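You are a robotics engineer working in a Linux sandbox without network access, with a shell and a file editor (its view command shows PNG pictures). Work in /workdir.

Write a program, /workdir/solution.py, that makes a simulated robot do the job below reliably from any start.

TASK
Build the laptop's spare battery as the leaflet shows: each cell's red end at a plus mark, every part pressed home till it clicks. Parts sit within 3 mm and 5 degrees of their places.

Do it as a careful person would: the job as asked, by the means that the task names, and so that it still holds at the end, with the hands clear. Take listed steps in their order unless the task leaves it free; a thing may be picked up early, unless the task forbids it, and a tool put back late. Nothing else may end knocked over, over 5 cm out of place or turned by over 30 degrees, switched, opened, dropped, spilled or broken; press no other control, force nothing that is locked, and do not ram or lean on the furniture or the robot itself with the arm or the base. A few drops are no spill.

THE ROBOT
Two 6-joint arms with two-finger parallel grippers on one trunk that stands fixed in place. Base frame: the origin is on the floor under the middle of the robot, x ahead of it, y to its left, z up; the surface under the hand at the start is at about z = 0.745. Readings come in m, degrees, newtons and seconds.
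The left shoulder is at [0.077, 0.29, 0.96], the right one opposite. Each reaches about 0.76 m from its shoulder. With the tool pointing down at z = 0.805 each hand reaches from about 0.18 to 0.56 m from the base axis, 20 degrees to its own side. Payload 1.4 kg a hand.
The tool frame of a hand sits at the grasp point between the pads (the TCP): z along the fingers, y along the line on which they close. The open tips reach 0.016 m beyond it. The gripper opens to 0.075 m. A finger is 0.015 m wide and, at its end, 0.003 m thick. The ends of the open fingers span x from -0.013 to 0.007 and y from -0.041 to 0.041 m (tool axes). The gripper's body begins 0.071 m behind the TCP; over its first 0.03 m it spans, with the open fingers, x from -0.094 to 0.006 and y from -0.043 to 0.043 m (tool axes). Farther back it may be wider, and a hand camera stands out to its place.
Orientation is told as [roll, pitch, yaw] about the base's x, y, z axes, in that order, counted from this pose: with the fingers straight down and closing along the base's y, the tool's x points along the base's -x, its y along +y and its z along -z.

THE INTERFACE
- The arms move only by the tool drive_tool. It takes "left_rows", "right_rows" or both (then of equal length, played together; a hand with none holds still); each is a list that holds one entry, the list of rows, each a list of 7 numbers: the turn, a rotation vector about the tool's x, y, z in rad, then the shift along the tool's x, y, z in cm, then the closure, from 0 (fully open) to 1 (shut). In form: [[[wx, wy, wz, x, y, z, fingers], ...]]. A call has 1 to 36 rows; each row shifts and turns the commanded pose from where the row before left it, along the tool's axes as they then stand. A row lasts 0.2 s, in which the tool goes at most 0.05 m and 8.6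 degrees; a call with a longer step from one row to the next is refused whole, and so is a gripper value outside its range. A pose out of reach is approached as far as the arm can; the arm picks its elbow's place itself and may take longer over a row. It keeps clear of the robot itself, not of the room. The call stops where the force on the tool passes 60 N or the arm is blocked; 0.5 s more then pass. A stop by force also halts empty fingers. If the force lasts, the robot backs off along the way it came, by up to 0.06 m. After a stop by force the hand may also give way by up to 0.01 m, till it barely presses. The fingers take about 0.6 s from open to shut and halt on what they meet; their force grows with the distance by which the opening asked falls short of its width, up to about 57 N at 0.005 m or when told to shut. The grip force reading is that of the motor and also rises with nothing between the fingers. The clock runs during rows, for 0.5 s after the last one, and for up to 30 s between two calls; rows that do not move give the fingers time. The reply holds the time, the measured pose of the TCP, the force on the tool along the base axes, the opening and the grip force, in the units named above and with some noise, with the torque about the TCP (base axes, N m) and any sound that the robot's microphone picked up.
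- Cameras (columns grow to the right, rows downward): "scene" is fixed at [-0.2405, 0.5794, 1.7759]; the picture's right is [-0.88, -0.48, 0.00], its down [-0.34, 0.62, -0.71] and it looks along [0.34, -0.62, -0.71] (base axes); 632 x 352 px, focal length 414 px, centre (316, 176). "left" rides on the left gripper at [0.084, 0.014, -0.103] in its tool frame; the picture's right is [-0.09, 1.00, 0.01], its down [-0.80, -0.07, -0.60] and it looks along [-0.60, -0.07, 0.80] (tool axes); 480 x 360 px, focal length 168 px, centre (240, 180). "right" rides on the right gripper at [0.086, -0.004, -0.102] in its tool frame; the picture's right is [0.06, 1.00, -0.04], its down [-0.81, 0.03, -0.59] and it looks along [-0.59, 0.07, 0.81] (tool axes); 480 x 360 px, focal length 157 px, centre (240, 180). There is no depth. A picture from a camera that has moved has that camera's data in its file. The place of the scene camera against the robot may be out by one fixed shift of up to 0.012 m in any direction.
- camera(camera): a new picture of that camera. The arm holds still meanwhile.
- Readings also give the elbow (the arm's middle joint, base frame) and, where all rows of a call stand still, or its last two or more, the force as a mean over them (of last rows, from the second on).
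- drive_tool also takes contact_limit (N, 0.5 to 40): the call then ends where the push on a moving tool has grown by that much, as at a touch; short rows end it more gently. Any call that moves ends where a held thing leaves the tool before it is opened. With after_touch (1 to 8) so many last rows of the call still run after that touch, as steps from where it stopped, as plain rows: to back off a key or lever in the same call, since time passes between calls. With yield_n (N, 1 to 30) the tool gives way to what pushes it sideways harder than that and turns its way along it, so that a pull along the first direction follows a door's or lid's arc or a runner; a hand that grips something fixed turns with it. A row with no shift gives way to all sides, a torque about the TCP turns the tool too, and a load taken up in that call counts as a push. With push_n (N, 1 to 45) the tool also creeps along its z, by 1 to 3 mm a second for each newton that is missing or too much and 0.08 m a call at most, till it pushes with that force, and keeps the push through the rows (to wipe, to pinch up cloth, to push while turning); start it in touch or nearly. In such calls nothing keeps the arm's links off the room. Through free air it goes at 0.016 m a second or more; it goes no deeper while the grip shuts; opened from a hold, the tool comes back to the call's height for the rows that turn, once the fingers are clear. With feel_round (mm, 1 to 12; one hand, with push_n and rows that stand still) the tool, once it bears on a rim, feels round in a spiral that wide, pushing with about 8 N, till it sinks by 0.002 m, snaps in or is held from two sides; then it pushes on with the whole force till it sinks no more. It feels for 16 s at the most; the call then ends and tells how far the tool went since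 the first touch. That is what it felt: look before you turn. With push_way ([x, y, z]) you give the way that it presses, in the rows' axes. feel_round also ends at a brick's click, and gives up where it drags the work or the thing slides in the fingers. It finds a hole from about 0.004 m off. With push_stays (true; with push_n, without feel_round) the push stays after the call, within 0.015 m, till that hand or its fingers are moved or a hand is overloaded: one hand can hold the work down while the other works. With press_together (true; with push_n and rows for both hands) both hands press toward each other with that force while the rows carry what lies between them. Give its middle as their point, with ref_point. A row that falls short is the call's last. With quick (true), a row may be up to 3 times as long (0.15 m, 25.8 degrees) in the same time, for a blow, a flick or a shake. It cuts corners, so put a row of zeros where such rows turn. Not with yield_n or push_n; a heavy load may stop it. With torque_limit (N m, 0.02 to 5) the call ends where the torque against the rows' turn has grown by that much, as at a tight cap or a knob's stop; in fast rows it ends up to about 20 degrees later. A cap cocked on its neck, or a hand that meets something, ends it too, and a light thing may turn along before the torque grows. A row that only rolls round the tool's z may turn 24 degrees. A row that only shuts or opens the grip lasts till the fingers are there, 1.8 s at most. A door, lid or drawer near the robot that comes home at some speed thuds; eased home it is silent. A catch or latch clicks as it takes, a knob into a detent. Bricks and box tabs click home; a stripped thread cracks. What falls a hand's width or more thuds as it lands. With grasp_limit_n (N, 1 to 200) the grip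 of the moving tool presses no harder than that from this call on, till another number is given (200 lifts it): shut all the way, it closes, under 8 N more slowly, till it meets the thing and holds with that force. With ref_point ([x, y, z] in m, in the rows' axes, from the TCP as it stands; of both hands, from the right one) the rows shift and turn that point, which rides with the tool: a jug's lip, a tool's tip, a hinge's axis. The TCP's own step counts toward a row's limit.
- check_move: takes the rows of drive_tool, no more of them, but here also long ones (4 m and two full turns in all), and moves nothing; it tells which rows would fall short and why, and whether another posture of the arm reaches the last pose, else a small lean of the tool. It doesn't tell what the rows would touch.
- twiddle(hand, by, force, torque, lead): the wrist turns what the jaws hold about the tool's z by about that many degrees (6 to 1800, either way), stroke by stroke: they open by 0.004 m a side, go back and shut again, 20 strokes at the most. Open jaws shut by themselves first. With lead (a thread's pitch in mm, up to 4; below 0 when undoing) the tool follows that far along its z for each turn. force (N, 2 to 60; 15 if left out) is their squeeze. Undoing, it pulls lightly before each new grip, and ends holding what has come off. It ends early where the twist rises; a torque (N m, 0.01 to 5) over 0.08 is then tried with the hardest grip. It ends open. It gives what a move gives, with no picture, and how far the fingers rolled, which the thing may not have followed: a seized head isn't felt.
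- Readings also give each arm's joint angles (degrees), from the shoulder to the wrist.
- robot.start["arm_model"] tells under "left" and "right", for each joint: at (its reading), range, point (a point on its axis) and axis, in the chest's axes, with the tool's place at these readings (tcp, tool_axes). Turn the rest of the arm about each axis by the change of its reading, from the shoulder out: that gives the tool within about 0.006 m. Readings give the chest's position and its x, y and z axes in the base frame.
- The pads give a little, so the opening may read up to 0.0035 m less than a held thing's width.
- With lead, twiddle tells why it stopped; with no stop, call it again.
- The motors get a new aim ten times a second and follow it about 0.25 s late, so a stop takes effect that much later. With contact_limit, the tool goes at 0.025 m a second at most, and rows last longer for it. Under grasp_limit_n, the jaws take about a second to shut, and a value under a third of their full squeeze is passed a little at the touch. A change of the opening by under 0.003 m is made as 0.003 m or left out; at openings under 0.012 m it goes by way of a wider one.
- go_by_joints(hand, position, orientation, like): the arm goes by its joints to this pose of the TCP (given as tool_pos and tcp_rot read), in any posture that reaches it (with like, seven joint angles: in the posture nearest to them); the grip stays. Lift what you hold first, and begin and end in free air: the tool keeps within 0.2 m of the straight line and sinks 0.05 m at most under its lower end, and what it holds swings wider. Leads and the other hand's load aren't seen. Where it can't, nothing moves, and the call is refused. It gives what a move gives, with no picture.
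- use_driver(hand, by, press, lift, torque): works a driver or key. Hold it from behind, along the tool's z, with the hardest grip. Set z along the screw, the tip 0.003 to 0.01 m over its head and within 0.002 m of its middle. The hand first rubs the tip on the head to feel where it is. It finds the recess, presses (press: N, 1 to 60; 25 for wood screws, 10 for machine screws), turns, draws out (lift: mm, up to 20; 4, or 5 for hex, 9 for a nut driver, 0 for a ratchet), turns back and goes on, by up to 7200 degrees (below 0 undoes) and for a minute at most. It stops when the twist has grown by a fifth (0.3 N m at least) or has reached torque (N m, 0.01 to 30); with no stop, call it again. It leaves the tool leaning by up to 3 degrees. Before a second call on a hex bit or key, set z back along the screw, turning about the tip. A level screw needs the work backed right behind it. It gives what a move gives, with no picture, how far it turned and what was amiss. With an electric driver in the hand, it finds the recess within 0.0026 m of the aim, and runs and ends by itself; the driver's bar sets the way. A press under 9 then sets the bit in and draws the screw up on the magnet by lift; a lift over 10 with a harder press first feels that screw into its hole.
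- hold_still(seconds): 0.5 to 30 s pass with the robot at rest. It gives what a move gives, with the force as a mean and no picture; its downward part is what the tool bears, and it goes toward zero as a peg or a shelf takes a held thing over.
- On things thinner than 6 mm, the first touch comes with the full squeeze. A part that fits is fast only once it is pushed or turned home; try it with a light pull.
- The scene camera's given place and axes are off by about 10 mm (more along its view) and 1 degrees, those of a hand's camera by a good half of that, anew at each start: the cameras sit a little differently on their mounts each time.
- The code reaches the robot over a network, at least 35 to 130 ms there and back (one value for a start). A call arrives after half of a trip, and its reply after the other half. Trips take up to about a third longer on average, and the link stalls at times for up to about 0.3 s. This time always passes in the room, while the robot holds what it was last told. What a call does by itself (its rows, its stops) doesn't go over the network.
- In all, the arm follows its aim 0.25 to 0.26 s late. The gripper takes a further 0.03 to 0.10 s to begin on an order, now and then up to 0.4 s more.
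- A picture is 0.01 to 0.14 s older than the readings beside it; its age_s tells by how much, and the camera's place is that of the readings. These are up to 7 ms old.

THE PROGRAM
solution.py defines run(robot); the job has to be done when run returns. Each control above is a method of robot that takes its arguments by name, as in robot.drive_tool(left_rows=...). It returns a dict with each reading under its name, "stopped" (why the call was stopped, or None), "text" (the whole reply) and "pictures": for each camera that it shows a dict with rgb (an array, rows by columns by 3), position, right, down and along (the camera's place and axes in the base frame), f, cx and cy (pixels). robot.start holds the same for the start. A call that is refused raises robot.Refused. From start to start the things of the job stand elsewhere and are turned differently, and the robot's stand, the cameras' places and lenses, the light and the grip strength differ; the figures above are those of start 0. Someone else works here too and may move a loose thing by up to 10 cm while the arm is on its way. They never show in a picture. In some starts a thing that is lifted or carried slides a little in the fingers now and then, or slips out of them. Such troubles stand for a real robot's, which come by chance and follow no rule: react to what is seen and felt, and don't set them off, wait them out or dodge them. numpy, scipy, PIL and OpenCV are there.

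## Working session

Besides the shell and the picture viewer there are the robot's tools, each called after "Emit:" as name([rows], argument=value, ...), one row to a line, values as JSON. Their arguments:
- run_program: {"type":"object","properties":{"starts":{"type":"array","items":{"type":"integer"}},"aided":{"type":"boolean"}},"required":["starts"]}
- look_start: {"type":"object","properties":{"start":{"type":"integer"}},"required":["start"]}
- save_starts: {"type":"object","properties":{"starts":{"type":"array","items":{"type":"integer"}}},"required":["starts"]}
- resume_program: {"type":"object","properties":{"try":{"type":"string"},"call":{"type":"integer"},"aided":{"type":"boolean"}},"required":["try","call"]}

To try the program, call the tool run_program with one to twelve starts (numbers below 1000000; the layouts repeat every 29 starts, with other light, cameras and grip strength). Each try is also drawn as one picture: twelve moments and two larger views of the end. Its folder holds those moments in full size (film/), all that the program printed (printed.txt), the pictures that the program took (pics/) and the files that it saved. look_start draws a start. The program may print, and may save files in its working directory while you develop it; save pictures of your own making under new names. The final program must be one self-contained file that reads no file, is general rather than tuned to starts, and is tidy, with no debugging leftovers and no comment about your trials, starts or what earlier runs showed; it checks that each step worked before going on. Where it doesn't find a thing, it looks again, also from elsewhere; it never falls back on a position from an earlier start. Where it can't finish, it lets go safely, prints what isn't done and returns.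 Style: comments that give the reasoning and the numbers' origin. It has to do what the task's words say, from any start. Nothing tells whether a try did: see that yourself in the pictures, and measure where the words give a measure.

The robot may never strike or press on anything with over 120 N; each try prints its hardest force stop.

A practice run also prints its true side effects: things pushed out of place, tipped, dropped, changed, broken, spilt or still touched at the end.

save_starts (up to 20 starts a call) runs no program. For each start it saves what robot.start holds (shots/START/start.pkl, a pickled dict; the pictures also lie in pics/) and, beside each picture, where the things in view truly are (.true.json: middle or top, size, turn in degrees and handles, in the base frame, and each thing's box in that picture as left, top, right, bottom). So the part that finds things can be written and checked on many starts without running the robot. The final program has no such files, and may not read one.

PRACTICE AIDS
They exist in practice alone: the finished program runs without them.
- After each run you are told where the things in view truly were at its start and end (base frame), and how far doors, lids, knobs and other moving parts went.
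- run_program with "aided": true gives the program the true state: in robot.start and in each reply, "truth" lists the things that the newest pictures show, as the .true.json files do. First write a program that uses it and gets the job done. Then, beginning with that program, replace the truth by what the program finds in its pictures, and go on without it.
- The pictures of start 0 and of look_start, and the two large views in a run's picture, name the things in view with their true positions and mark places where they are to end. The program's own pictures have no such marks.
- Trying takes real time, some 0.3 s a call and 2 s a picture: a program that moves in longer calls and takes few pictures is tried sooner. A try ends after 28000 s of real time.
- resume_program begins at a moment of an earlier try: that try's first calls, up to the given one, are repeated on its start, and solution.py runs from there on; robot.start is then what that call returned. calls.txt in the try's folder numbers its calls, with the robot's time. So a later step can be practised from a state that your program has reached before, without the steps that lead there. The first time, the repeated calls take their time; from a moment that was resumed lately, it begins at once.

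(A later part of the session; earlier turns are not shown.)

```bash
cd /workdir && sed -n 1,30p solution.py && sed -n 425,830p solution.py
```

```text
"""Builds the six-cell laptop battery: two rows of cells, guard board, connector, lid.

The pockets leave about 0.5 mm of play, while the hands lie millimetres and degrees from where
they are read.  So the program first calibrates both arms against what the hand cameras see, then
places every part by fitting its outline and the shell's in one picture, and leaves the last
fraction of a millimetre to touch.  A part counts as done only when it has been heard to click.

Poses are 4 x 4 matrices in the base frame, in metres and radians; shapes are given in mm.
"""
import contextlib
import copy
import functools
import itertools

import cv2
import numpy as np
from scipy.spatial import ConvexHull
from scipy.spatial.transform import Rotation

MM = 1e-3
DEG = np.pi / 180
X, Y, Z = np.eye(3)
norm = np.linalg.norm


class Trouble(Exception):
    """A step did not work out."""


# ---------------------------------------------------------------- geometry
        face = cv2.morphologyEx(face.astype('f4'), cv2.MORPH_CLOSE, np.ones((3, 3)))
        face = cv2.erode(face, np.ones((5, 5)), borderValue=0) > 0
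        total = cv2.GaussianBlur(np.dstack([both, face]) * face[..., None], (0, 0), norm(face.shape) / 10)[face]
        pairs.append(both[face] - total[:, :2] / total[:, 2:])
    expected, seen = np.vstack(pairs).T
    return expected @ seen / (norm(expected) + .5) / (norm(seen) + 1e-6)


# ---------------------------------------------------------------- arm model and calibration

class ArmModel:
    """Kinematics of one arm (lengths and ranges from its arm_model), with the errors of its readings."""

    LIMITS = np.array([(-148, 173), (-88, 118), (35, 175), (-88, 88), (2, 178), (-118, 118)]) * DEG
    UPPER_ARM, FOREARM, ELBOW_KINK = .264, np.hypot(.06, .245), np.arctan2(.06, .245)
    STIFFNESS = np.array([80, 80, 80, 10, 10, 10])  # N m per radian, from forces read against deflections
    MOST_LEAD = 28 * DEG  # with a joint about 30 degrees behind its aim, the arm counts as blocked
    # The unknown errors: the camera's mount (turn, shift), the joints' zeros, the sag of joints 2
    # to 6 per metre of the hand's overhang, and the play in joint 1.  Their usual values and spreads:
    USUAL = np.r_[np.zeros(12), 1.3, 0, 7, 9, 4, -.1] * DEG
    SPREAD = np.r_[[.4 * DEG] * 3, 3 * MM, 3 * MM, 6 * MM,
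                   np.array([1, .5, .5, 2.5, 2.5, 2.5, .8, .7, 2.5, 2.5, 3, .07]) * DEG]

    def __init__(self, sign, told_mount):
        self.sign, self.told_mount, self.errors = sign, told_mount, self.USUAL.copy()
        self.base = np.array([.06, .3 * sign, .96])
        self.pivots = self.base + [(0, 0, 0), (.02, 0, 0), (.02, 0, .264),
                                   (-.04, 0, .509), (-.04, 0, .583), (-.04, 0, .583)]
        self.axes = np.array([-sign * Z, Y, Y, Y, -sign * X, Y])
        self.tool = frame(np.c_[X, sign * Z, -sign * Y], self.base + (.004, -.1664 * sign, .583))

    @property
    def mount(self):
        return stepped(self.told_mount, self.errors[:6])

    def forward(self, joints):
        """The tool's pose, and each joint's screw axis in the base frame."""
        pose, screws = np.eye(4), []
        for pivot, axis, angle in zip(self.pivots, self.axes, joints):
            way = pose[:3, :3] @ axis
            screws.append([*way, *skew(carry(pose, pivot)) @ way])
            link = turn(axis * angle)
            link[:3, 3] = pivot - link[:3, :3] @ pivot
            pose = pose @ link
        return pose @ self.tool, np.array(screws).T

    def backward(self, pose):
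        """The joint angles for a tool pose, elbow up; out of reach they lie beyond the limits."""
        wrist = carry(pose, (-.044, 0, -.1664)) - self.base
        swing = heading(wrist)
        x, y, z = (turn(-swing * Z) @ pose)[:3, :3].T
        pitch = np.arctan2(z[0], z[2]) % (2 * np.pi)
        fifth = np.array([np.cos(pitch), 0, -np.sin(pitch)])  # the axis of joint 5
        out, up = norm(wrist[:2]) - .02 - .074 * np.sin(pitch), wrist[2] - .074 * np.cos(pitch)
        a, b = self.UPPER_ARM, self.FOREARM
        bend = np.arccos(np.clip((out**2 + up**2 - a**2 - b**2) / (2 * a * b), -1, 1))
        shoulder = np.arctan2(out, up) - np.arctan2(b * np.sin(bend), a + b * np.cos(bend))
        elbow = bend + self.ELBOW_KINK
        return np.array([-self.sign * swing, shoulder, elbow, pitch - shoulder - elbow,
                         np.arccos(np.clip(-self.sign * z[1], -1, 1)), np.arctan2(self.sign * y @ fifth, x @ fifth)])

    def within_limits(self, pose):
        """The pose, drawn in level if it is out of reach, and with all joints in their ranges."""
        inward = (self.base - pose[:3, 3]) * (1, 1, 0)
        for _ in range(60):
            if self.backward(pose)[2] >= self.LIMITS[2, 0]:
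                break
            pose = shift(inward / norm(inward) * MM) @ pose
        return self.forward(np.clip(self.backward(pose), *self.LIMITS.T))[0]

    def torques(self, joints, point, force):
        """The torque that a force at a point of the tool has on each joint."""
        pose, screws = self.forward(joints)
        return (np.cross(screws[:3].T, carry(pose, point)) + screws[3:].T) @ force

    def lead(self, joints, force):
        """How far ahead each soft joint has to be aimed for the fingertips to press with that force."""
        return self.torques(joints, TIP * Z, force) / self.STIFFNESS

    def hardest_push(self, pose):
        return self.MOST_LEAD / abs(self.lead(self.backward(pose), -Z)).max()

    def error_terms(self, joints, play):
        """How each joint's true angle depends on the errors other than the mount's."""
        overhang = self.torques(joints, (-.034, 0, -.123), -Z)  # about the middle of the hand's mass
        return np.c_[np.eye(6), np.diag(overhang)[:, 1:], np.eye(6)[0] * play]

    def true_pose(self, joints, play):
        return self.forward(joints + self.error_terms(joints, play) @ self.errors[6:])[0]

    def reading_for(self, pose):
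        """Where the tool has to be read to be truly at the pose."""
        joints = self.backward(pose)
        return self.forward(joints - self.error_terms(joints - self.errors[6:12], 0) @ self.errors[6:])[0]

    def margin(self, pose):
        """Degrees left to the nearest joint limit."""
        joints = self.backward(pose) - self.errors[6:12]
        return np.minimum(joints - self.LIMITS[:, 0], self.LIMITS[:, 1] - joints).min() / DEG

    def camera_slopes(self, view):
        """The motion of the view's camera, in the base frame, for a unit of each error."""
        terms = self.error_terms(view.joints, view.play)
        return np.c_[adjoint(view.camera), self.forward(view.joints + terms @ self.errors[6:])[1] @ terms]


class Calibration:
    """Least squares over both arms' errors, the kit's scale, the board's height and the things seen.

    A thing at rest has to come out at the same place from whichever side and posture it is seen.
    """

    def __init__(self, models):
        self.models, self.scale, self.board = models, 1., .757  # the board is 12 mm thick, the table at 0.745
        self.sightings, self.finger_fits = [], {}

    def add(self, view, thing, fit):
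        local = view.inward @ fit.pose
        local[:3, 3] /= thing.shape.scale
        self.sightings.append((view, thing, local, fit.information))

    def add_fingers(self, view, fit):
        self.finger_fits[view.arm.model] = view.inward @ fit.pose, fit.information

    def equations(self):
        """Yields (miss, its weight, its slopes by unknown, whether it may be plain wrong)."""
        yield np.array([self.scale - 1]), np.eye(1) / .05**2, {'scale': np.eye(1)}, False
        yield np.array([self.board - .757]), np.eye(1) / .01**2, {'board': np.eye(1)}, False
        for model in self.models:
            yield model.errors - model.USUAL, np.diag(model.SPREAD**-2), {model: np.eye(18)}, False
        for model, (local, information) in self.finger_fits.items():
            slopes = {model: np.c_[adjoint(model.mount), np.zeros((6, 12))]}
            loose = np.linalg.inv(information + np.eye(6)) + doubt(np.eye(4), .3, .1)
            yield step_between(np.eye(4), model.mount @ local), np.linalg.inv(loose), slopes, False
        for view, thing, local, information in self.sightings:
            seen = view.camera @ frame(local[:3, :3], local[:3, 3] * self.scale)
            by_arm = adjoint(inverse(thing.pose)) @ view.arm.model.camera_slopes(view)
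            slopes = {view.arm.model: by_arm, thing: -np.eye(6),
                      'scale': np.r_[0, 0, 0, local[:3, :3].T @ local[:3, 3]][:, None]}
            jitter = by_arm[:, 6:12] * .06 * DEG  # what the model leaves unexplained in each joint
            loose = np.linalg.inv(information + np.eye(6)) + jitter @ jitter.T
            yield step_between(thing.pose, seen), np.linalg.inv(loose), slopes, True
        for thing in self.things():  # most things lie level on the board, a few on its rails
            up, foot = thing.pose[2, :3], thing.shape.low[2] / thing.shape.scale
            yield up[:2], np.eye(2) / (.3 * DEG)**2, {thing: np.c_[skew(up)[:2], np.zeros((2, 3))]}, True
            slopes = {thing: np.r_[0, 0, 0, up][None], 'board': -np.eye(1), 'scale': np.eye(1) * foot}
            spread = (4 if thing.kind == 'shell' else .4) * MM
            yield np.array([thing.pose[2, 3] + foot * self.scale - self.board]), np.eye(1) / spread**2, slopes, True

    def things(self):
        return list(dict.fromkeys(thing for _, thing, _, _ in self.sightings))

    def solve(self, rounds=3):
        sizes = {'scale': 1, 'board': 1, **{model: 18 for model in self.models}, **{t: 6 for t in self.things()}}
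        ends = np.cumsum(list(sizes.values()))
        where = {key: slice(end - size, end) for (key, size), end in zip(sizes.items(), ends)}
        for _ in range(rounds):
            normal, pull = np.zeros((ends[-1], ends[-1])), np.zeros(ends[-1])
            for miss, weight, slopes, fallible in self.equations():
                slope = np.zeros((len(miss), ends[-1]))
                for key, part in slopes.items():
                    slope[:, where[key]] = part
                weight = weight / (1 + fallible * (miss @ weight @ miss) / (3 * len(miss)))
                normal += slope.T @ weight @ slope
                pull -= slope.T @ weight @ miss
            step = np.linalg.solve(normal, pull)
            self.scale += step[0]
            self.board += step[1]
            for model in self.models:
                model.errors += step[where[model]]
            for thing in self.things():
                thing.pose = stepped(thing.pose, step[where[thing]])
            for view in {view for view, _, _, _ in self.sightings}:
                view.place()


# ---------------------------------------------------------------- moving an arm

OPEN = .075


@functools.lru_cache(64)
def hand_points(opening):
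    """Points in tool axes that outline the fingers, the gripper's body and the camera."""
    fingers = [(x, side * (opening / MM / 2 + y), z) for z, near, thick, far in FINGER_SECTIONS
               for x, y in ((near, 0), (near, thick), ((near + far) / 2, thick / 2), (far, 0)) for side in (1, -1)]
    wide = max(45, opening / MM / 2 + 24)  # the fingers' slides stand out when they are open
    body = block((-94, -44, 6), (-wide, -15, 15, wide), (-71,), FINGER)[0]
    camera = block((60, 115), (-35, 0, 35), (-125, -85), FINGER)[0]
    return np.vstack([fingers, body, camera]) * MM


class Arm:
    """Drives one arm to true poses.  Rows add up on the commanded pose, so that is tracked here."""

    def __init__(self, robot, side):
        self.robot, self.side, self.sign = robot, side, 1 if side == 'left' else -1
        self.command = self.read_pose(robot.start)
        self.model = ArmModel(self.sign, inverse(self.command) @ self.told_camera(robot.start['pictures'][side]))
        self.joints, self.play, self.closure = self.model.backward(self.command), 0., 0.
        self.clicks, self.parked, self.astray = 0, False, False
        self.held = self.grip = self.hold = None  # the thing in the fingers, the grip on it, its pose in tool axes
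        self.read(robot.start)

    def read_pose(self, reply):
        axes = Rotation.from_euler('xyz', reply[self.side + '_tcp_rot'], degrees=True).as_matrix()
        return frame(axes, reply[self.side + '_tool_pos']) @ FINGERS_DOWN

    @staticmethod
    def told_camera(picture):
        axes = Rotation.from_matrix(np.c_[picture['right'], picture['down'], picture['along']])
        return frame(axes.as_matrix(), picture['position'])

    def follow(self, reading):
        joints = self.model.backward(reading)
        self.play = np.clip(self.play + (joints[0] - self.joints[0]) / (.12 * DEG), -1, 1)
        self.reading, self.joints = reading, joints

    def read(self, reply):
        self.follow(self.read_pose(reply))
        self.opening, self.posture = reply[self.side + '_grip_width'], reply[self.side + '_joint angles']
        self.force = np.array(reply[self.side + '_contact_force'])
        heard = str(reply.get('heard'))  # a part snaps as it goes home and pops if it comes loose again
        self.clicks += ('snap' in heard or 'click' in heard) - ('pop' in heard)

    @property
    def pose(self):
        return self.model.true_pose(self.joints, self.play)

    def outline(self, pose, opening=None):
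        """Points round the hand and its load, with the tool at that pose."""
        load = carry(self.hold, self.held.shape.corners) if self.held else np.zeros((0, 3))
        return carry(pose, np.vstack([hand_points(round(opening or self.opening, 3)), load]))

    def body_gap(self, pose, opening=None):
        """Millimetres to spare toward the beam that carries the arms, and their bases, as mapped with check_move."""
        points = self.outline(pose, opening)
        if points[:, 0].min() < .22:  # the robot keeps its readings 35 mm off; the true hand may come a little nearer
            points = np.vstack([points + 12 * MM * X, self.outline(self.model.reading_for(pose), opening)])
        points[:, 1] = abs(points[:, 1])
        beam = norm(np.maximum(points - (.13, .44, .86), 0), axis=1) - .035
        base = norm(points[:, :2] - (.06, .3), axis=1) - .08
        return np.min([beam, base, points[:, 0] - .11]) / MM

    def look(self):
        picture = self.robot.camera(camera=self.side)['pictures'][self.side]
        self.follow(self.told_camera(picture) @ inverse(self.model.told_mount))
        if self.held:
            self.held.pose = self.pose @ self.hold
        return View(self, picture)

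    def drive(self, commands, **options):
        """Play commanded poses, one to a row where a row (8.6 degrees, 0.05 m) is long enough."""
        path = [self.command]
        for command in map(self.model.within_limits, commands):
            path += straight(path[-1], command, 8.5 * DEG, .049)
        for first in range(0, len(path) - 1, 36):
            poses = path[first:first + 37]
            rows = [[*(step_between(a, b) * (1, 1, 1, 100, 100, 100)).tolist(), self.closure]
                    for a, b in zip(poses, poses[1:])]
            try:
                reply = self.robot.drive_tool(**{self.side + '_rows': [rows]}, **options)
            except self.robot.Refused as refusal:
                raise Trouble(str(refusal))
            self.read(reply)
            self.command = poses[-1]
            if reply['stopped'] or 'short by' in reply['text']:
                self.reset_command()
                if reply['stopped'] or norm(step_between(self.reading, path[-1])[3:]) > .03:
                    raise Trouble((reply['stopped'] or f'the {self.side} arm could not reach').split(';')[0])
                return

    def reset_command(self):
        """After a stop or a shortfall the robot's own command is unknown.  A move by joints sets it afresh."""
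        self.command, self.astray = self.model.within_limits(self.reading), True
        angles = Rotation.from_matrix((self.command @ FINGERS_DOWN)[:3, :3]).as_euler('xyz', degrees=True)
        with contextlib.suppress(self.robot.Refused):
            reply = self.robot.go_by_joints(hand=self.side, position=self.command[:3, 3].tolist(),
                                            orientation=angles.tolist(), like=list(self.posture))
            self.read(reply)
            self.astray = bool(reply['stopped'])

    def line(self, goal):
        self.drive(straight(self.command, self.model.reading_for(goal), 8 * DEG, .015))

    def nudge(self, by, twist=np.zeros(3), pace=.004):
        """Shift and turn from the present command, in base axes, by `pace` metres to a row."""
        self.drive(straight(self.command, shift(by) @ turned(self.command, twist), 8 * DEG, pace))

    def steer(self, goal, touch=4):
        """One closed-loop step: never upward, nor downward against `touch` N (free air reads up to 2 N).

        The joints move in jerks of about 1 mm, hence the low gain.
        """
        pose = self.pose
        twist, by = step_between(pose, goal).reshape(2, 3) @ pose[:3, :3].T
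        self.nudge(by * (.6, .6, by[2] < 0 and self.force[2] < touch), twist * .6)

    def descend(self, goal, heights):
        """Come down on the goal in steps; going one way, the joints stay on one side of their friction."""
        for height in heights:
            self.steer(raised(goal, height))

    def settle(self, goal, within):
        """Steer until the tool is no more than `within` mm beside the goal, and about as low."""
        for _ in range(8):
            if apart(self.pose, goal) > within * MM or self.pose[2, 3] > goal[2, 3] + MM:
                self.steer(goal)

    def lower(self, goal):
        """Go down along the vertical through the goal till something stops the tool; it then bears a few newtons."""
        heights = [self.pose[2, 3]]
        while len(heights) < 4 or heights[-4] - heights[-1] > 1.5 * MM:
            self.steer(raised(goal, (heights[-1] - goal[2, 3]) / MM - 3), 12)
            heights.append(self.pose[2, 3])
            if self.force[2] > 6 and heights[-2] - heights[-1] < MM or heights[-1] < goal[2, 3] - 6 * MM:
                return
        for _ in range(4):
            if self.force[2] < 3.5:  # stretched out, the arm gives 4 mm for each newton
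                self.nudge(-5 * MM * Z)

    def push(self, newtons, aside=0):
        """From a touch, press down, and with a force `aside`."""
        start, lead = self.model.backward(self.command), self.model.lead(self.joints, aside - newtons * Z)
        end = self.joints + lead * min(1, self.model.MOST_LEAD / abs(lead).max())
        count = int(abs(end - start).max() / (1.5 * DEG)) + 2
        shares = np.minimum(1, np.arange(1, count + 4) / count)  # the last rows give the force time to build up
        self.drive([self.model.forward(start + (end - start) * share)[0] for share in shares])

    def ease_off(self):
        """End a push without pulling, which could undo a catch.  The links spring back, so it takes some rounds."""
        for _ in range(3):
            self.push(2)
            if self.force[2] < 5:
                break

    def level(self, goal):
        """Turn about the fingertips to the goal's axes, bearing down as before."""
        for _ in range(2):
            twist = self.pose[:3, :3] @ step_between(self.pose, goal)[:3]
            self.nudge(-np.cross(twist, TIP * self.pose[:3, 2]), twist, pace=.0005)

    def withdraw(self, millimetres, way=Z):
        """Rise until the tool has truly risen: the joints give about 8 mm before they turn back."""
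        if self.force[2] > 3:
            self.ease_off()
        top = self.pose[2, 3] + millimetres * MM
        for _ in range(10):
            if top - self.pose[2, 3] < 2 * MM:
                return
            self.nudge(way * max(top - self.pose[2, 3], 4 * MM), pace=.008)
        raise Trouble(f'the {self.side} hand does not rise')

    def creep_up(self, millimetres):
        top = self.pose[2, 3] + millimetres * MM
        for _ in range(12):
            if self.pose[2, 3] < top:
                self.nudge(1.5 * MM * Z)

    def swing(self, goal, room):
        """Go through free air on an arc round the shoulder, so that the wrist turns the way it can.

        Where `room(pose)` falls below zero on the way, the arc is drawn toward the middle of the reach.
        """
        def polar(pose):
            offset = pose[:3, 3] - self.model.base
            yaw = heading(np.cross(pose[:3, 1], Z))
            lean = step_between(turn(yaw * Z), pose @ FINGERS_DOWN)[:3]
            return np.r_[heading(offset), norm(offset[:2]), offset[2], wrapped(yaw - heading(offset)), lean]

        def on_arc(share, pull):
            around, out, up, yaw, *lean = start + (end - start) * share
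            out += pull * min(1, 4 * share, 4 - 4 * share) * (.36 - out)
            return (shift(self.model.base) @ turn(around * Z) @ shift((out, 0, up))
                    @ turn(yaw * Z) @ turn(np.array(lean)) @ FINGERS_DOWN)

        if self.astray:
            self.reset_command()
        start, end = polar(self.command), polar(self.model.reading_for(goal))
        arcs = {pull: [on_arc(share, pull) for share in np.linspace(0, 1, 21)] for pull in (0, .3, .6, 1)}
        pull = max(arcs, key=lambda pull: min(0, *map(room, arcs[pull][2:-2])))
        steps = np.array([step_between(a, b) for a, b in zip(arcs[pull], arcs[pull][1:])])
        rows = len(steps) * max(norm(steps[:, :3], axis=1).max() / (7.5 * DEG), norm(steps[:, 3:], axis=1).max() / .035)
        speeds = np.r_[.3, .7, np.ones(int(rows)), .7, .3, 0]
        self.drive([on_arc(share, pull) for share in np.cumsum(speeds) / speeds.sum()])

    def set_opening(self, opening, **options):
        closure = float(np.clip(1 - opening / OPEN, 0, 1))
        if closure != self.closure:
            self.closure = closure
            self.drive([self.command] * 4, **options)


# ---------------------------------------------------------------- finding things

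SOLIDS = {'shell': shell_solids, 'cell': cell_solids, 'guard board': guard_solids,
          'connector': connector_solids, 'lid': lid_solids}


# The marks that tell which way round each kind lies, and the material that they are on.
MARKS = {'shell': (RED, BLACK), 'cell': (RED, PURPLE), 'guard board': (GOLD, GREEN),
         'connector': (SLOT, CREAM), 'lid': (WHITE, BLACK)}
# The directions in each part that can point up when it lies at rest; on its side, the guard
# board leans on the edge of its can.
UPS = {'cell': [Z], 'lid': [Z], 'connector': [Z, X, -X, Y, -Y, -Z],
       'guard board': [Z, .974 * X - .225 * Z, -.974 * X - .225 * Z, -Z]}
```

```bash
cd /workdir && sed -n 1255,1750p solution.py
```

```text
REGRIP = 7  # the cost of a stop on the board: as much as a tilt of 40 degrees

# Grips on each kind: the part's axis along which the fingers close and the side they come from, its width
# there, the height of the point between the pads and how far the tips reach beyond it (mm), and the tilts
# to choose from.  Only the first grip leaves the fingers room in the shell; the others serve on the board.
SLIGHT_TILTS, ALL_TILTS = range(-30, 31, 10), np.arange(-15, 16) * 11.4
GRIPS = {'cell': [(Y, Z, 18.2, 0, 2.5, SLIGHT_TILTS)], 'lid': [(Y, Z, 55.3, 1, 4, SLIGHT_TILTS)],
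         'guard board': [(Y, Z, 19.6, 2.5, 2.5, ALL_TILTS[9:-9]), (X, Z, 12, 3, 2.5, SLIGHT_TILTS),
                         (Y, Z, 40, -6.5, 4, ALL_TILTS[abs(ALL_TILTS) > 70])],
         'connector': [(Y, Z, 22, 5, 1.5, SLIGHT_TILTS), (Y, Z, 22, 2.5, 1.5, ALL_TILTS),
                       (X, Z, 14.3, 2.5, 1.5, ALL_TILTS), (Z, X, 17.7, 1.5, 1.5, SLIGHT_TILTS)]}
# Heights over its seat (mm) at which each kind rests on the shell's rim and on its catch, and the
# degrees by which it is dipped lengthwise and crosswise.  The lid goes round the rim, not into it.
POCKETS = {'cell': (13.5, 6, (7, 0, 0)), 'guard board': (5.3, 1, (12, 5, 0)),
           'connector': (8.5, 6, (0, 10, 0)), 'lid': (5.7, 1, (-1, -4, 0))}
CATCH = {kind: catch for kind, (_, catch, _) in POCKETS.items()}


class Grip:
    def __init__(self, arm, axis, up, width, height, depth, tilt, aside=0, fits_shell=True):
        self.arm, self.width, self.fits_shell = arm, width, fits_shell and not aside
        upright = frame(np.c_[np.cross(up, axis), axis, -up], height * up)
        self.tool = upright @ shift(aside * X) @ turn(tilt * DEG * Y) @ shift((depth - TIP) * Z)  # in the part's frame

    def tool_at(self, pose, roll=0):
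        """The tool's pose on a part at that pose, with the hand leaning sideways by `roll` degrees."""
        return turned(pose, roll * DEG * np.cross((pose @ self.tool)[:3, 1], -Z)) @ self.tool


class Tuck:
    """A way into a pocket: one corner is dipped in and drawn against the walls, which lines the part up."""

    def __init__(self, thing, seat, way, roll):
        rim, self.catch, dips = POCKETS[thing.kind]
        drops = np.abs(dips) * DEG * thing.shape.high / MM
        self.clear = rim + drops.sum()  # the low corner is level with the rim
        self.dipped = self.clear - min(4.5, *2 * drops[drops > 0])  # no deeper than with a high edge on the rim
        self.seat, self.way = seat, np.array(way)
        self.roll = turn((roll * X + 2.5 * Y * (thing.kind == 'connector')) * DEG)  # its foot has to miss the sill
        self.lean, self.foot = np.cross(Z, self.way * dips) * DEG, Z * thing.shape.low[2]

    def pose(self, height, along=0, leaning=1):
        """The part's pose in the shell's frame: `height` mm over its seat and `along` mm beyond the walls."""
        foot = shift((self.way * along + Z * height) * MM + self.foot)
        return self.seat @ foot @ turn(self.lean * leaning) @ shift(-self.foot) @ self.roll


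def tilt_of(tool):
    """Degrees by which the tool is pitched from the vertical about the line on which it closes."""
    return np.arctan2(tool[2, 0], -tool[2, 2]) / DEG


def weakness(arm, tool):
    """The cost of a posture in which the arm can't press with 50 N; catches take up to 38 N."""
    return max(0, 50 - arm.model.hardest_push(tool)) / 3


def release_pose(thing, spot, hold):
    """The tool's pose for setting a thing down, and by how many degrees the thing has to tip over from there."""
    tool = spot @ inverse(hold)
    excess = tilt_of(tool) - np.clip(tilt_of(tool), 2 - STEEPEST, STEEPEST - 2)
    pose = turned(spot, -excess * DEG * tool[:3, 1])
    lowest = [carry(each, thing.shape.points)[:, 2].min() for each in (spot, pose)]
    return shift(Z * (lowest[0] - lowest[1])) @ pose @ inverse(hold), abs(excess)


class Job(Bench):
    """Chooses grips, and carries each part from where it lies into its seat."""

    def __init__(self, robot):
        super().__init__(robot)
        self.failed_grips, self.last_grip = [], 0  # by their numbers; after a failure another grip is preferred

    def seats(self):
        """The kinds and their seats in the shell, in the leaflet's order."""
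        seats = [('cell', (x, y, 11.5), way) for (x, y), way in zip(cell_bays(), self.plus_ends)]
        seats += [('guard board', (95.8, 0, 13), 1), ('connector', (115.2, 0, 11.2), 1), ('lid', (0, 0, 14), 1)]
        return [(kind, frame(np.diag([way, way, 1]), np.multiply(at, self.unit))) for kind, at, way in seats]

    # ---- planning

    def grips(self, thing, aside=0):
        return [Grip(arm, axis * way, up, *np.multiply(sizes, self.unit), tilt, aside, number == 0)
                for number, (axis, up, *sizes, tilts) in enumerate(GRIPS[thing.kind])
                for arm, way, tilt in itertools.product(self.arms, (1, -1), tilts)]

    def clearance(self, thing, tool, opening):
        """Millimetres from the hand to the nearest other thing."""
        points = carry(tool, hand_points(opening))
        return min((shape.distance(carry(inverse(pose), points)) / MM for shape, pose in self.others(thing)
                    if apart(pose, tool) < shape.high[0] + .16), default=99)

    def effort(self, thing, grip, tool):
        """The cost of having the tool there: upright, well within reach and with room round the fingers is best."""
        if abs(tilt_of(tool)) > STEEPEST or abs(tool[2, 1]) > .4:
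            return np.inf
        opening = grip.width + 5 * MM
        if any(self.room(grip.arm, raised(tool, height), opening) < 0 for height in (0, 50)):
            return np.inf
        clear = self.clearance(thing, tool, opening - MM)
        if clear < -1:
            return np.inf
        cramped = 1 / (clear + 2) + 1 / grip.arm.model.margin(tool) + 3 / (grip.arm.body_gap(tool, opening) + 1)
        return (tilt_of(tool) / 15)**2 + 10 * abs(tool[2, 1]) + 10 * cramped

    def best_roll(self, thing, grip, pose):
        """(cost, roll) of the grip on the thing at that pose, with the least sideways lean that works.

        A cell that slips out of a leaning hand is sent rolling, so a detour is better than that.
        """
        for roll in (0, 10, -10, 20, -20) if grip.width < .03 else (0, 6, -6):  # or the lower tip meets the board
            cost = self.effort(thing, grip, grip.tool_at(pose, roll))
            if cost < np.inf:
                return cost + 1.5 * abs(roll) * (thing.kind == 'cell'), roll
        return np.inf, 0

    def free_places(self, thing):
        """Places for setting a thing down, on the bare strip of the board between the jig and the robot."""
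        places = [np.r_[carry(self.jig, (x, y, 0))[:2], self.board]
                  for y in (-.105, -.14) for x in (0, .08, -.07, .16, .24)]
        taken = self.others(thing) + [(thing.shape, spot) for spot in self.blocked]
        gaps = [min(shape.distance(carry(inverse(pose), [place + 10 * MM * Z])) for shape, pose in taken)
                for place in places]
        return [place for place, gap in zip(places, gaps) if gap > min(.055, max(gaps) - MM)]

    def spots(self, thing, up):
        for place, yaw in itertools.product(self.free_places(thing)[:5], range(0, 360, 30)):
            spot = thing.resting(up, place, heading(self.jig[:3, 0]) + yaw * DEG)
            points = carry(spot, thing.shape.points[::5])
            if all(shape.distance(carry(inverse(pose), points)) > 12 * MM for shape, pose in self.others(thing)):
                yield spot

    def release_effort(self, thing, grip, spot):
        most = {'guard board': 36, 'connector': 24}.get(thing.kind, 0)  # they fall back from 54 and 39 degrees
        if abs(tilt_of(spot @ grip.tool)) > STEEPEST - 2 + most:
            return np.inf
        tool, tipping = release_pose(thing, spot, inverse(grip.tool))
        return self.effort(thing, grip, tool) + tipping / 10

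    def best_tuck(self, thing, grip, seat):
        """(cost, the tucks that work).  The shell's connector end is open, so parts are drawn against the other."""
        if not grip.fits_shell:
            return np.inf, []
        ways = {'cell': (X, -X), 'lid': (X + Y, X - Y)}.get(thing.kind, (Y - X, -X - Y))
        drift = step_between(self.jig, self.shell.pose)[3:]  # a draw drags the shell a little: best back to its place
        for roll in (0, 10, -10) if thing.kind == 'cell' else (0,):
            costs = {}
            for tuck in (Tuck(thing, seat, way, roll) for way in ways):
                tools = [self.shell.pose @ tuck.pose(tuck.catch, 0, leaning) @ grip.tool for leaning in (0, 1)]
                costs[tuck] = .75 * sum(self.effort(thing, grip, tool) for tool in tools) + drift @ tuck.way / .01
                costs[tuck] += (thing.kind != 'cell') * weakness(grip.arm, tools[0])
            if min(costs.values()) < np.inf:
                break
        return min(costs.values()), [tuck for tuck in sorted(costs, key=costs.get) if costs[tuck] < np.inf]

    def plan(self, thing, seat):
        """The first move of the cheapest way to the seat: (grip, roll in picking, tuck, spot on the board or None).

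        A thing goes by way of the board when it has to be turned over, turned round or handed on.
        """
        def reaches(grip):
            return self.best_roll(thing, grip, thing.pose)[0] < np.inf

        grips = self.grips(thing)
        for aside in (4 * MM, 8 * MM):  # at the edge of the reach it is taken off its middle, by half a pad at most
            if not any(map(reaches, grips)):
                grips += filter(reaches, self.grips(thing, aside) + self.grips(thing, -aside))
        picks, rolls = zip(*[self.best_roll(thing, grip, thing.pose) for grip in grips])
        puts, tucks = zip(*[self.best_tuck(thing, grip, seat) for grip in grips])
        picks = picks + 2 * np.array([self.failed_grips.count(number) for number in range(len(grips))])
        onward = np.array(puts)  # the cost of all that follows each grip
        if min(picks + onward) > min(picks) + min(puts) + REGRIP:
            ups = [up for n, up in enumerate(UPS[thing.kind]) if n < 2 or up @ thing.pose[2, :3] > .9]
            spots = [spot for up in ups for spot in self.spots(thing, up)]
            downs = np.array([[self.release_effort(thing, grip, spot) for spot in spots] for grip in grips])
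            again = np.array([[self.effort(thing, grip, spot @ grip.tool) for spot in spots] for grip in grips])
            for _ in range(3):
                by_spot = downs + REGRIP + (again + onward[:, None]).min(0)
                onward = np.minimum(puts, by_spot.min(1, initial=np.inf))
        best = self.last_grip = np.argmin(picks + onward)
        if picks[best] + onward[best] == np.inf:
            for other in self.loose(thing.kind):  # what seems to be in the way may have been moved since
                self.forget(other)
            raise Trouble(f'no hand can take the {thing.kind} where it lies')
        spot = spots[by_spot[best].argmin()] if onward[best] < puts[best] else None
        return grips[best], rolls[best], tucks[best], spot

    def handiest(self, things, seat):
        """Of several like things, the one that goes into the seat most easily."""
        grips = self.grips(things[0])
        puts = np.array([self.best_tuck(things[0], grip, seat)[0] for grip in grips])
        picks = [[self.best_roll(thing, grip, thing.pose)[0] for grip in grips] for thing in things]
        return things[(picks + np.minimum(puts, puts.min() + 1.5 * REGRIP)).min(1).argmin()]

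    # ---- handling

    def confirm(self, view, thing, degrees=.3, millimetres=.6):
        """Like watch, but a thing that has gone is forgotten, so that it will be searched for."""
        if not self.watch(view, thing, degrees, millimetres) and not self.watch(view, thing, 4, 5):
            self.forget(thing)
            raise Trouble(f'the {thing.kind} is not where it was')

    def forget(self, thing):
        self.things = [other for other in self.things if other is not thing]
        self.lost[thing.kind] = thing

    def watch_held(self, arm):
        """Measure how the thing sits in the fingers: as before, unless a slide or a swing explains it much better."""
        view, thing = arm.look(), arm.held
        swing = 7 if thing.kind in ('cell', 'lid') else 3  # short parts offer little lever for that
        merits = {}
        for degrees, millimetres, handicap in ((.2, .2, 0), (.5, (1, .5, 4), .15), ((1, swing, 1), (3, .5, 3), .3)):
            fit = self.match(view, thing, thing.cov + doubt(thing.pose, degrees, millimetres, view.tool))
            merits[fit] = fit.share - handicap
        fit = max(merits, key=merits.get)
        if fit.share > .45:  # glare can hide most of the outline
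            thing.pose, thing.cov, arm.hold = fit.pose, fit.cov, inverse(view.tool) @ fit.pose
        return view

    def pick(self, thing, grip, roll):
        """Take the thing up.  If it sticks in the shell and that comes along, lower both again and say no."""
        arm = grip.arm
        for slack in (14, 9, 5):
            goal, opening = grip.tool_at(thing.pose, roll), grip.width + slack * MM
            if self.clearance(thing, goal, opening) > 2 and self.room(arm, goal, opening) > 0:
                break
        arm.set_opening(grip.width + slack * MM)
        self.travel(arm, raised(grip.tool_at(thing.pose, roll), 50))
        self.confirm(arm.look(), thing, (.5, .5, 3), (3, 3, 1))
        arm.descend(grip.tool_at(thing.pose, roll), (30, 20))
        self.confirm(arm.look(), thing)
        goal = grip.tool_at(thing.pose, roll)
        arm.descend(goal, (12,))
        arm.settle(raised(goal, 12), slack / 6)
        arm.descend(goal, (5, 1))
        arm.settle(goal, 1.5)
        for _ in range(3):
            arm.set_opening(0, grasp_limit_n=40)
            if arm.opening < grip.width + 1.5 * MM:
                break
            arm.set_opening(grip.width + slack * MM)  # the tips met a rail beside the thing: try a little higher
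            arm.creep_up(1.5)
        if not -3.5 * MM < arm.opening - grip.width < 1.5 * MM:  # the pads give by up to 3.5 mm
            arm.set_opening(grip.width + slack * MM)
            self.forget(thing)
            raise Trouble(f'the fingers did not close on the {thing.kind}')
        # The pads centre the thing and square it; along them it stays as it lay.
        miss = step_between(arm.pose, goal) * (0, 1, 0, 1, 0, 1)
        arm.held, arm.grip, arm.hold = thing, grip, stepped(np.eye(4), miss) @ inverse(grip.tool)
        thing.cov, self.tried = doubt(arm.hold, (.7, 2, .7), (1.5, .6, .6)), []
        if self.touches_shell(carry(thing.pose, thing.shape.points)):
            arm.withdraw(14)
            if not self.watch(arm.look(), self.shell, (.2, .2, 1), (3, 3, .5)) and thing.kind != 'lid':
                arm.lower(goal)
                return False
        arm.withdraw(45)
        self.watch_held(arm)
        return True

    def release(self, arm, slack):
        thing = arm.held
        thing.pose, arm.held = arm.pose @ arm.hold, None
        thing.cov = doubt(thing.pose, 2, 1.5)
        with contextlib.suppress(Trouble):
            arm.ease_off()
        arm.set_opening(arm.grip.width + slack * MM)
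        if arm.opening < arm.grip.width + (slack - 1) * MM:  # spread against the walls, they would lift the shell
            arm.set_opening((arm.opening + arm.grip.width) / 2)
        arm.withdraw(22, Z - arm.pose[2, 1] * arm.pose[:3, 1])  # along the pads, so that they hook nothing

    def set_down(self, arm, spot):
        thing = arm.held
        tool, tipping = release_pose(thing, spot, arm.hold)
        self.travel(arm, raised(tool, 25))
        arm.descend(tool, (10, 4, 1))
        arm.settle(tool, 3)
        if arm.pose[2, 3] > tool[2, 3] + 9 * MM:  # the lowest part stands 13 mm high
            self.blocked.append(spot)
            raise Trouble(f'something is in the way of the {thing.kind}')
        if tipping:  # it will have to be seen how it has come to lie
            self.forget(thing)
        self.release(arm, 12)
        thing.pose, thing.cov = spot, doubt(spot, (.5, .5, 4), (4, 4, 1))

    def find_seat(self, view, millimetres):
        """Follow the shell, which slides about in its jig but keeps its height."""
        shell = self.shell
        shell.cov = shell.cov + doubt(shell.pose, (.2, .2, millimetres / 3), (millimetres, millimetres, .5))
        if not self.watch(view, shell, 0, 0) and not self.watch(view, shell, 2, 5):
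            self.lost['shell'] = shell
            raise Trouble('the shell is not where it was')

    def tuck_in(self, arm, tuck, beyond):
        """One try at laying the held thing into its pocket.  Gives the height (mm) over its seat at which it rests."""
        def goal(*place):
            return self.shell.pose @ tuck.pose(*place) @ inverse(arm.hold)

        def offset():
            return step_between(self.shell.pose @ tuck.seat, arm.pose @ arm.hold)

        covers = arm.held.kind == 'lid'  # from right above, the lid hides the shell
        above = goal(tuck.clear + 23, -3)
        asides = [shift(covers * y * self.shell.pose[:3, 1]) @ above for y in (-.075, .075)]
        self.travel(arm, max(asides, key=lambda pose: min(-1, self.room(arm, pose))))
        self.find_seat(self.watch_held(arm), 2.5)
        if covers:
            arm.line(above)
        arm.descend(goal(tuck.clear, -3), (16, 10))
        view = self.watch_held(arm)
        if not covers:
            self.find_seat(view, .6)
        arm.settle(goal(tuck.clear + 5, -3), .8)
        arm.descend(goal(tuck.dipped, -3), (6, 3, 0, -1))
        for _ in range(5):
            arm.steer(goal(tuck.dipped + 1, beyond), 2.5)
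        arm.lower(goal(tuck.catch, beyond, arm.held.kind != 'cell'))  # a slanting cell is too long for its bay
        arm.level(goal(0, 0, 0))
        self.bear_down(arm, 5)
        height = offset()[5] / MM
        if arm.held.kind == 'connector':  # on the rim it would stand only 2.5 mm higher, so look as well
            self.find_seat(self.watch_held(arm), 2.5)
            height += 2.5 * (norm(offset()[3:5]) > 2 * MM)
        return height

    def insert(self, arm, tucks):
        """Lay the held thing into its pocket, drawing it farther, and to the other side, at each new try."""
        beyond = 2.5 if arm.held.kind == 'cell' else 3.5
        for attempt, tuck in zip(range(6), itertools.cycle(tucks)):
            if self.tuck_in(arm, tuck, beyond + attempt / 2) < tuck.catch + 2.5 + attempt / 2 or self.clicked():
                return
        raise Trouble(f'the {arm.held.kind} did not go into its pocket')

    def bear_down(self, arm, newtons):
        """The connector's pocket has only a low sill at the front, so the grip keeps it against the back wall."""
        back = min(6, .5 * newtons) if arm.held and arm.held.kind == 'connector' else 0
        arm.push(newtons, -back * self.shell.pose[:3, 0])

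    def push_home(self, arm, most):
        with contextlib.suppress(Trouble):  # a stop means that the arm can push no harder
            for newtons in range(12, most + 1, 10):
                if not self.clicked():
                    self.bear_down(arm, newtons)

    def slide_back(self, arm):
        """A shell that lies on top of its rails has no stop against the draws, so the lid takes it back lengthwise."""
        start, back = arm.pose, self.shell.pose[:3, 0] * step_between(self.shell.pose, self.jig)[3]
        for goal in straight(start, shift(back) @ start, DEG, 4 * MM):
            arm.steer(goal)
        self.shell.pose = shift((arm.pose - start)[:3, 3] * (1, 1, 0)) @ self.shell.pose

    def push_and_release(self, arm, tuck):
        thing = arm.held
        try:
            if thing.kind != 'cell':  # the fingertips beside a cell would meet the walls first
                self.push_home(arm, 42)
                if not self.clicked():  # the soft wrist bends under the push: ease off and set it straight
                    self.bear_down(arm, 4)
                    arm.level(self.shell.pose @ tuck.pose(0) @ inverse(arm.hold))
                    self.push_home(arm, 52)
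            if thing.kind == 'lid' and apart(self.shell.pose, self.jig) > .025:  # half the way to being out of place
                arm.ease_off()
                self.slide_back(arm)
        finally:  # once pushed, the thing may stick, so it is never pulled back
            self.release(arm, 5)
            thing.pose = self.shell.pose @ tuck.pose(tuck.catch)

    def lies_in(self, thing, seat):
        """Whether the thing lies the right way round in its pocket, if not yet home."""
        local = inverse(self.shell.pose @ seat) @ thing.pose
        x, y, height = local[:3, 3] / MM
        if thing.kind == 'cell':  # with an end on a tab, it would be 13.8 mm high there
            return local[0, 0] > .985 and np.hypot(x / 2, y) < 3 and height + 32 * abs(local[2, 0]) < 12.5
        return local.diagonal().min() > .985 and np.hypot(x, y) < 3 and height < CATCH[thing.kind] + 4

    def press(self, thing, seat):
        """Press on the thing's top with the fingertips, harder and harder, till it clicks."""
        width, catch, costs = {'cell': 6, 'lid': 30}.get(thing.kind, 9) * MM, CATCH[thing.kind], {}
        pose = raised(self.shell.pose @ seat, catch)
        for arm, way, tilt in itertools.product(self.arms, (1, -1), SLIGHT_TILTS):
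            grip = Grip(arm, way * Y, Z, width, thing.shape.high[2], 0, tilt)
            cost, roll = self.best_roll(thing, grip, pose)
            tool = grip.tool_at(pose, roll)
            detour = norm(step_between(arm.pose, tool)[:3]) / 2 + arm.parked
            costs[grip, roll] = cost + abs(tilt) / 2 + weakness(arm, tool) + detour
        grip, roll = min(costs, key=costs.get)
        if costs[grip, roll] == np.inf:
            raise Trouble(f'no hand can press the {thing.kind} home')
        arm = grip.arm
        self.travel(arm, raised(grip.tool_at(self.shell.pose @ seat, roll), 30))
        for most in (22, 32, 32, 52, 52) if thing.kind == 'cell' else (52, 52):
            view = arm.look()
            if thing.kind != 'lid':
                local = inverse(self.shell.pose) @ thing.pose
                self.find_seat(view, 2.5)
                thing.pose = self.shell.pose @ local
            self.confirm(view, thing, 3, 2)
            if not self.lies_in(thing, seat):
                raise Trouble(f'the {thing.kind} lies askew')
            # A thing that has tipped wedges under a press on its middle, but comes free under one on its high end.
            slope = (inverse(self.shell.pose) @ thing.pose)[2, 0]
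            spot = X * np.sign(slope) * (abs(slope) * thing.shape.high[0] > 2 * MM) * .6 * thing.shape.high
            goal = grip.tool_at(self.shell.pose @ seat @ shift(spot), roll)
            arm.set_opening(0 if roll and thing.kind != 'cell' else width)  # leaning, only one tip meets a flat top
            arm.descend(goal, (catch + 12, catch + 6))
            arm.settle(raised(goal, catch + 4), 1)
            arm.lower(raised(goal, catch))
            self.push_home(arm, most)
            arm.withdraw(30)
            if self.clicked():
                return
            arm.set_opening(.035)
        raise Trouble(f'the {thing.kind} did not click home')

    def clicked(self):
        return sum(arm.clicks for arm in self.arms) > 0

    def put_away(self, arm):
        """Set down what the hand holds, wherever that is easiest."""
        thing = arm.held
        if thing and arm.opening < arm.grip.width - 5 * MM:
            thing.pose, arm.held = arm.pose @ arm.hold, None
            self.forget(thing)
        elif thing:
            spots = [spot for up in UPS[thing.kind] for spot in self.spots(thing, up)]
            if not spots:
                raise Trouble(f'there is no free place for the {thing.kind}')
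            self.set_down(arm, min(spots, key=lambda spot: self.release_effort(thing, arm.grip, spot)))
            self.forget(thing)  # it may have been misjudged, so it is to be recognised afresh

    def advance(self, kind, seat):
        """One move toward having a part of that kind in the seat."""
        for arm in self.arms:
            self.put_away(arm)
        missing = [each for each in ('shell', kind) if each in self.lost or not self.loose(each)]
        for each in missing:
            self.search(each, self.lost.pop(each).pose[:3, 3] if each in self.lost else None)
        thing = self.handiest(self.lying_at(kind, seat) or self.loose(kind), seat)
        if missing and self.lying_at(kind, seat):  # just found there, it may be in its pocket already
            return self.press(thing, seat)
        grip, roll, tucks, spot = self.plan(thing, seat)
        if self.pick(thing, grip, roll):
            if spot is not None:
                return self.set_down(grip.arm, spot)
            self.insert(grip.arm, tucks)
        self.push_and_release(grip.arm, Tuck(thing, seat, 0 * X, 0))
        if not self.clicked():
            self.press(thing, seat)

    def lying_at(self, kind, seat):
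        return [thing for thing in self.loose(kind) if apart(thing.pose, self.shell.pose @ seat) < .04]

    def install(self, kind, seat):
        for arm in self.arms:
            arm.clicks = 0
        self.failed_grips, self.last_grip = [], 0
        for _ in range(10):
            try:
                self.advance(kind, seat)
            except Trouble as trouble:
                print(f'Setback with the {kind}: {trouble}.')
                self.failed_grips.append(self.last_grip)
            if self.clicked():
                break
        else:
            raise Trouble(f'ten moves did not bring the {kind} home')
        for arm in self.arms:
            if arm.held:
                self.release(arm, 5)
        self.things = [thing for thing in self.things if thing not in self.lying_at(kind, seat)]
        self.seated.append((Thing(kind, self.shape_of(kind), seat), seat))
        self.shell.shape = self.shape_of('shell')
        for arm in self.arms:
            if not arm.parked and kind != 'lid':  # with the hand empty, the view of the shell is at its best
                arm.set_opening(.04)
                self.watch(arm.look(), self.shell, (.3, .3, 1), (2.5, 2.5, .7))

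    def build(self):
        for kind, seat in self.seats()[len(self.seated):]:
            self.install(kind, seat)

    def clear_hands(self):
        for arm in sorted(self.arms, key=lambda arm: arm.held is None):
            for step in (self.put_away, self.put_away, self.park):
                with contextlib.suppress(Trouble):
                    step(arm)


def run(robot):
    job = Job(robot)
    try:
        job.survey()
        job.build()
        print('The battery is built: every part has clicked home.')
    except Trouble as trouble:
        print(f'Stopped: {trouble}.  Not fitted:', ', '.join(kind for kind, _ in job.seats()[len(job.seated):]))
    job.clear_hands()
```

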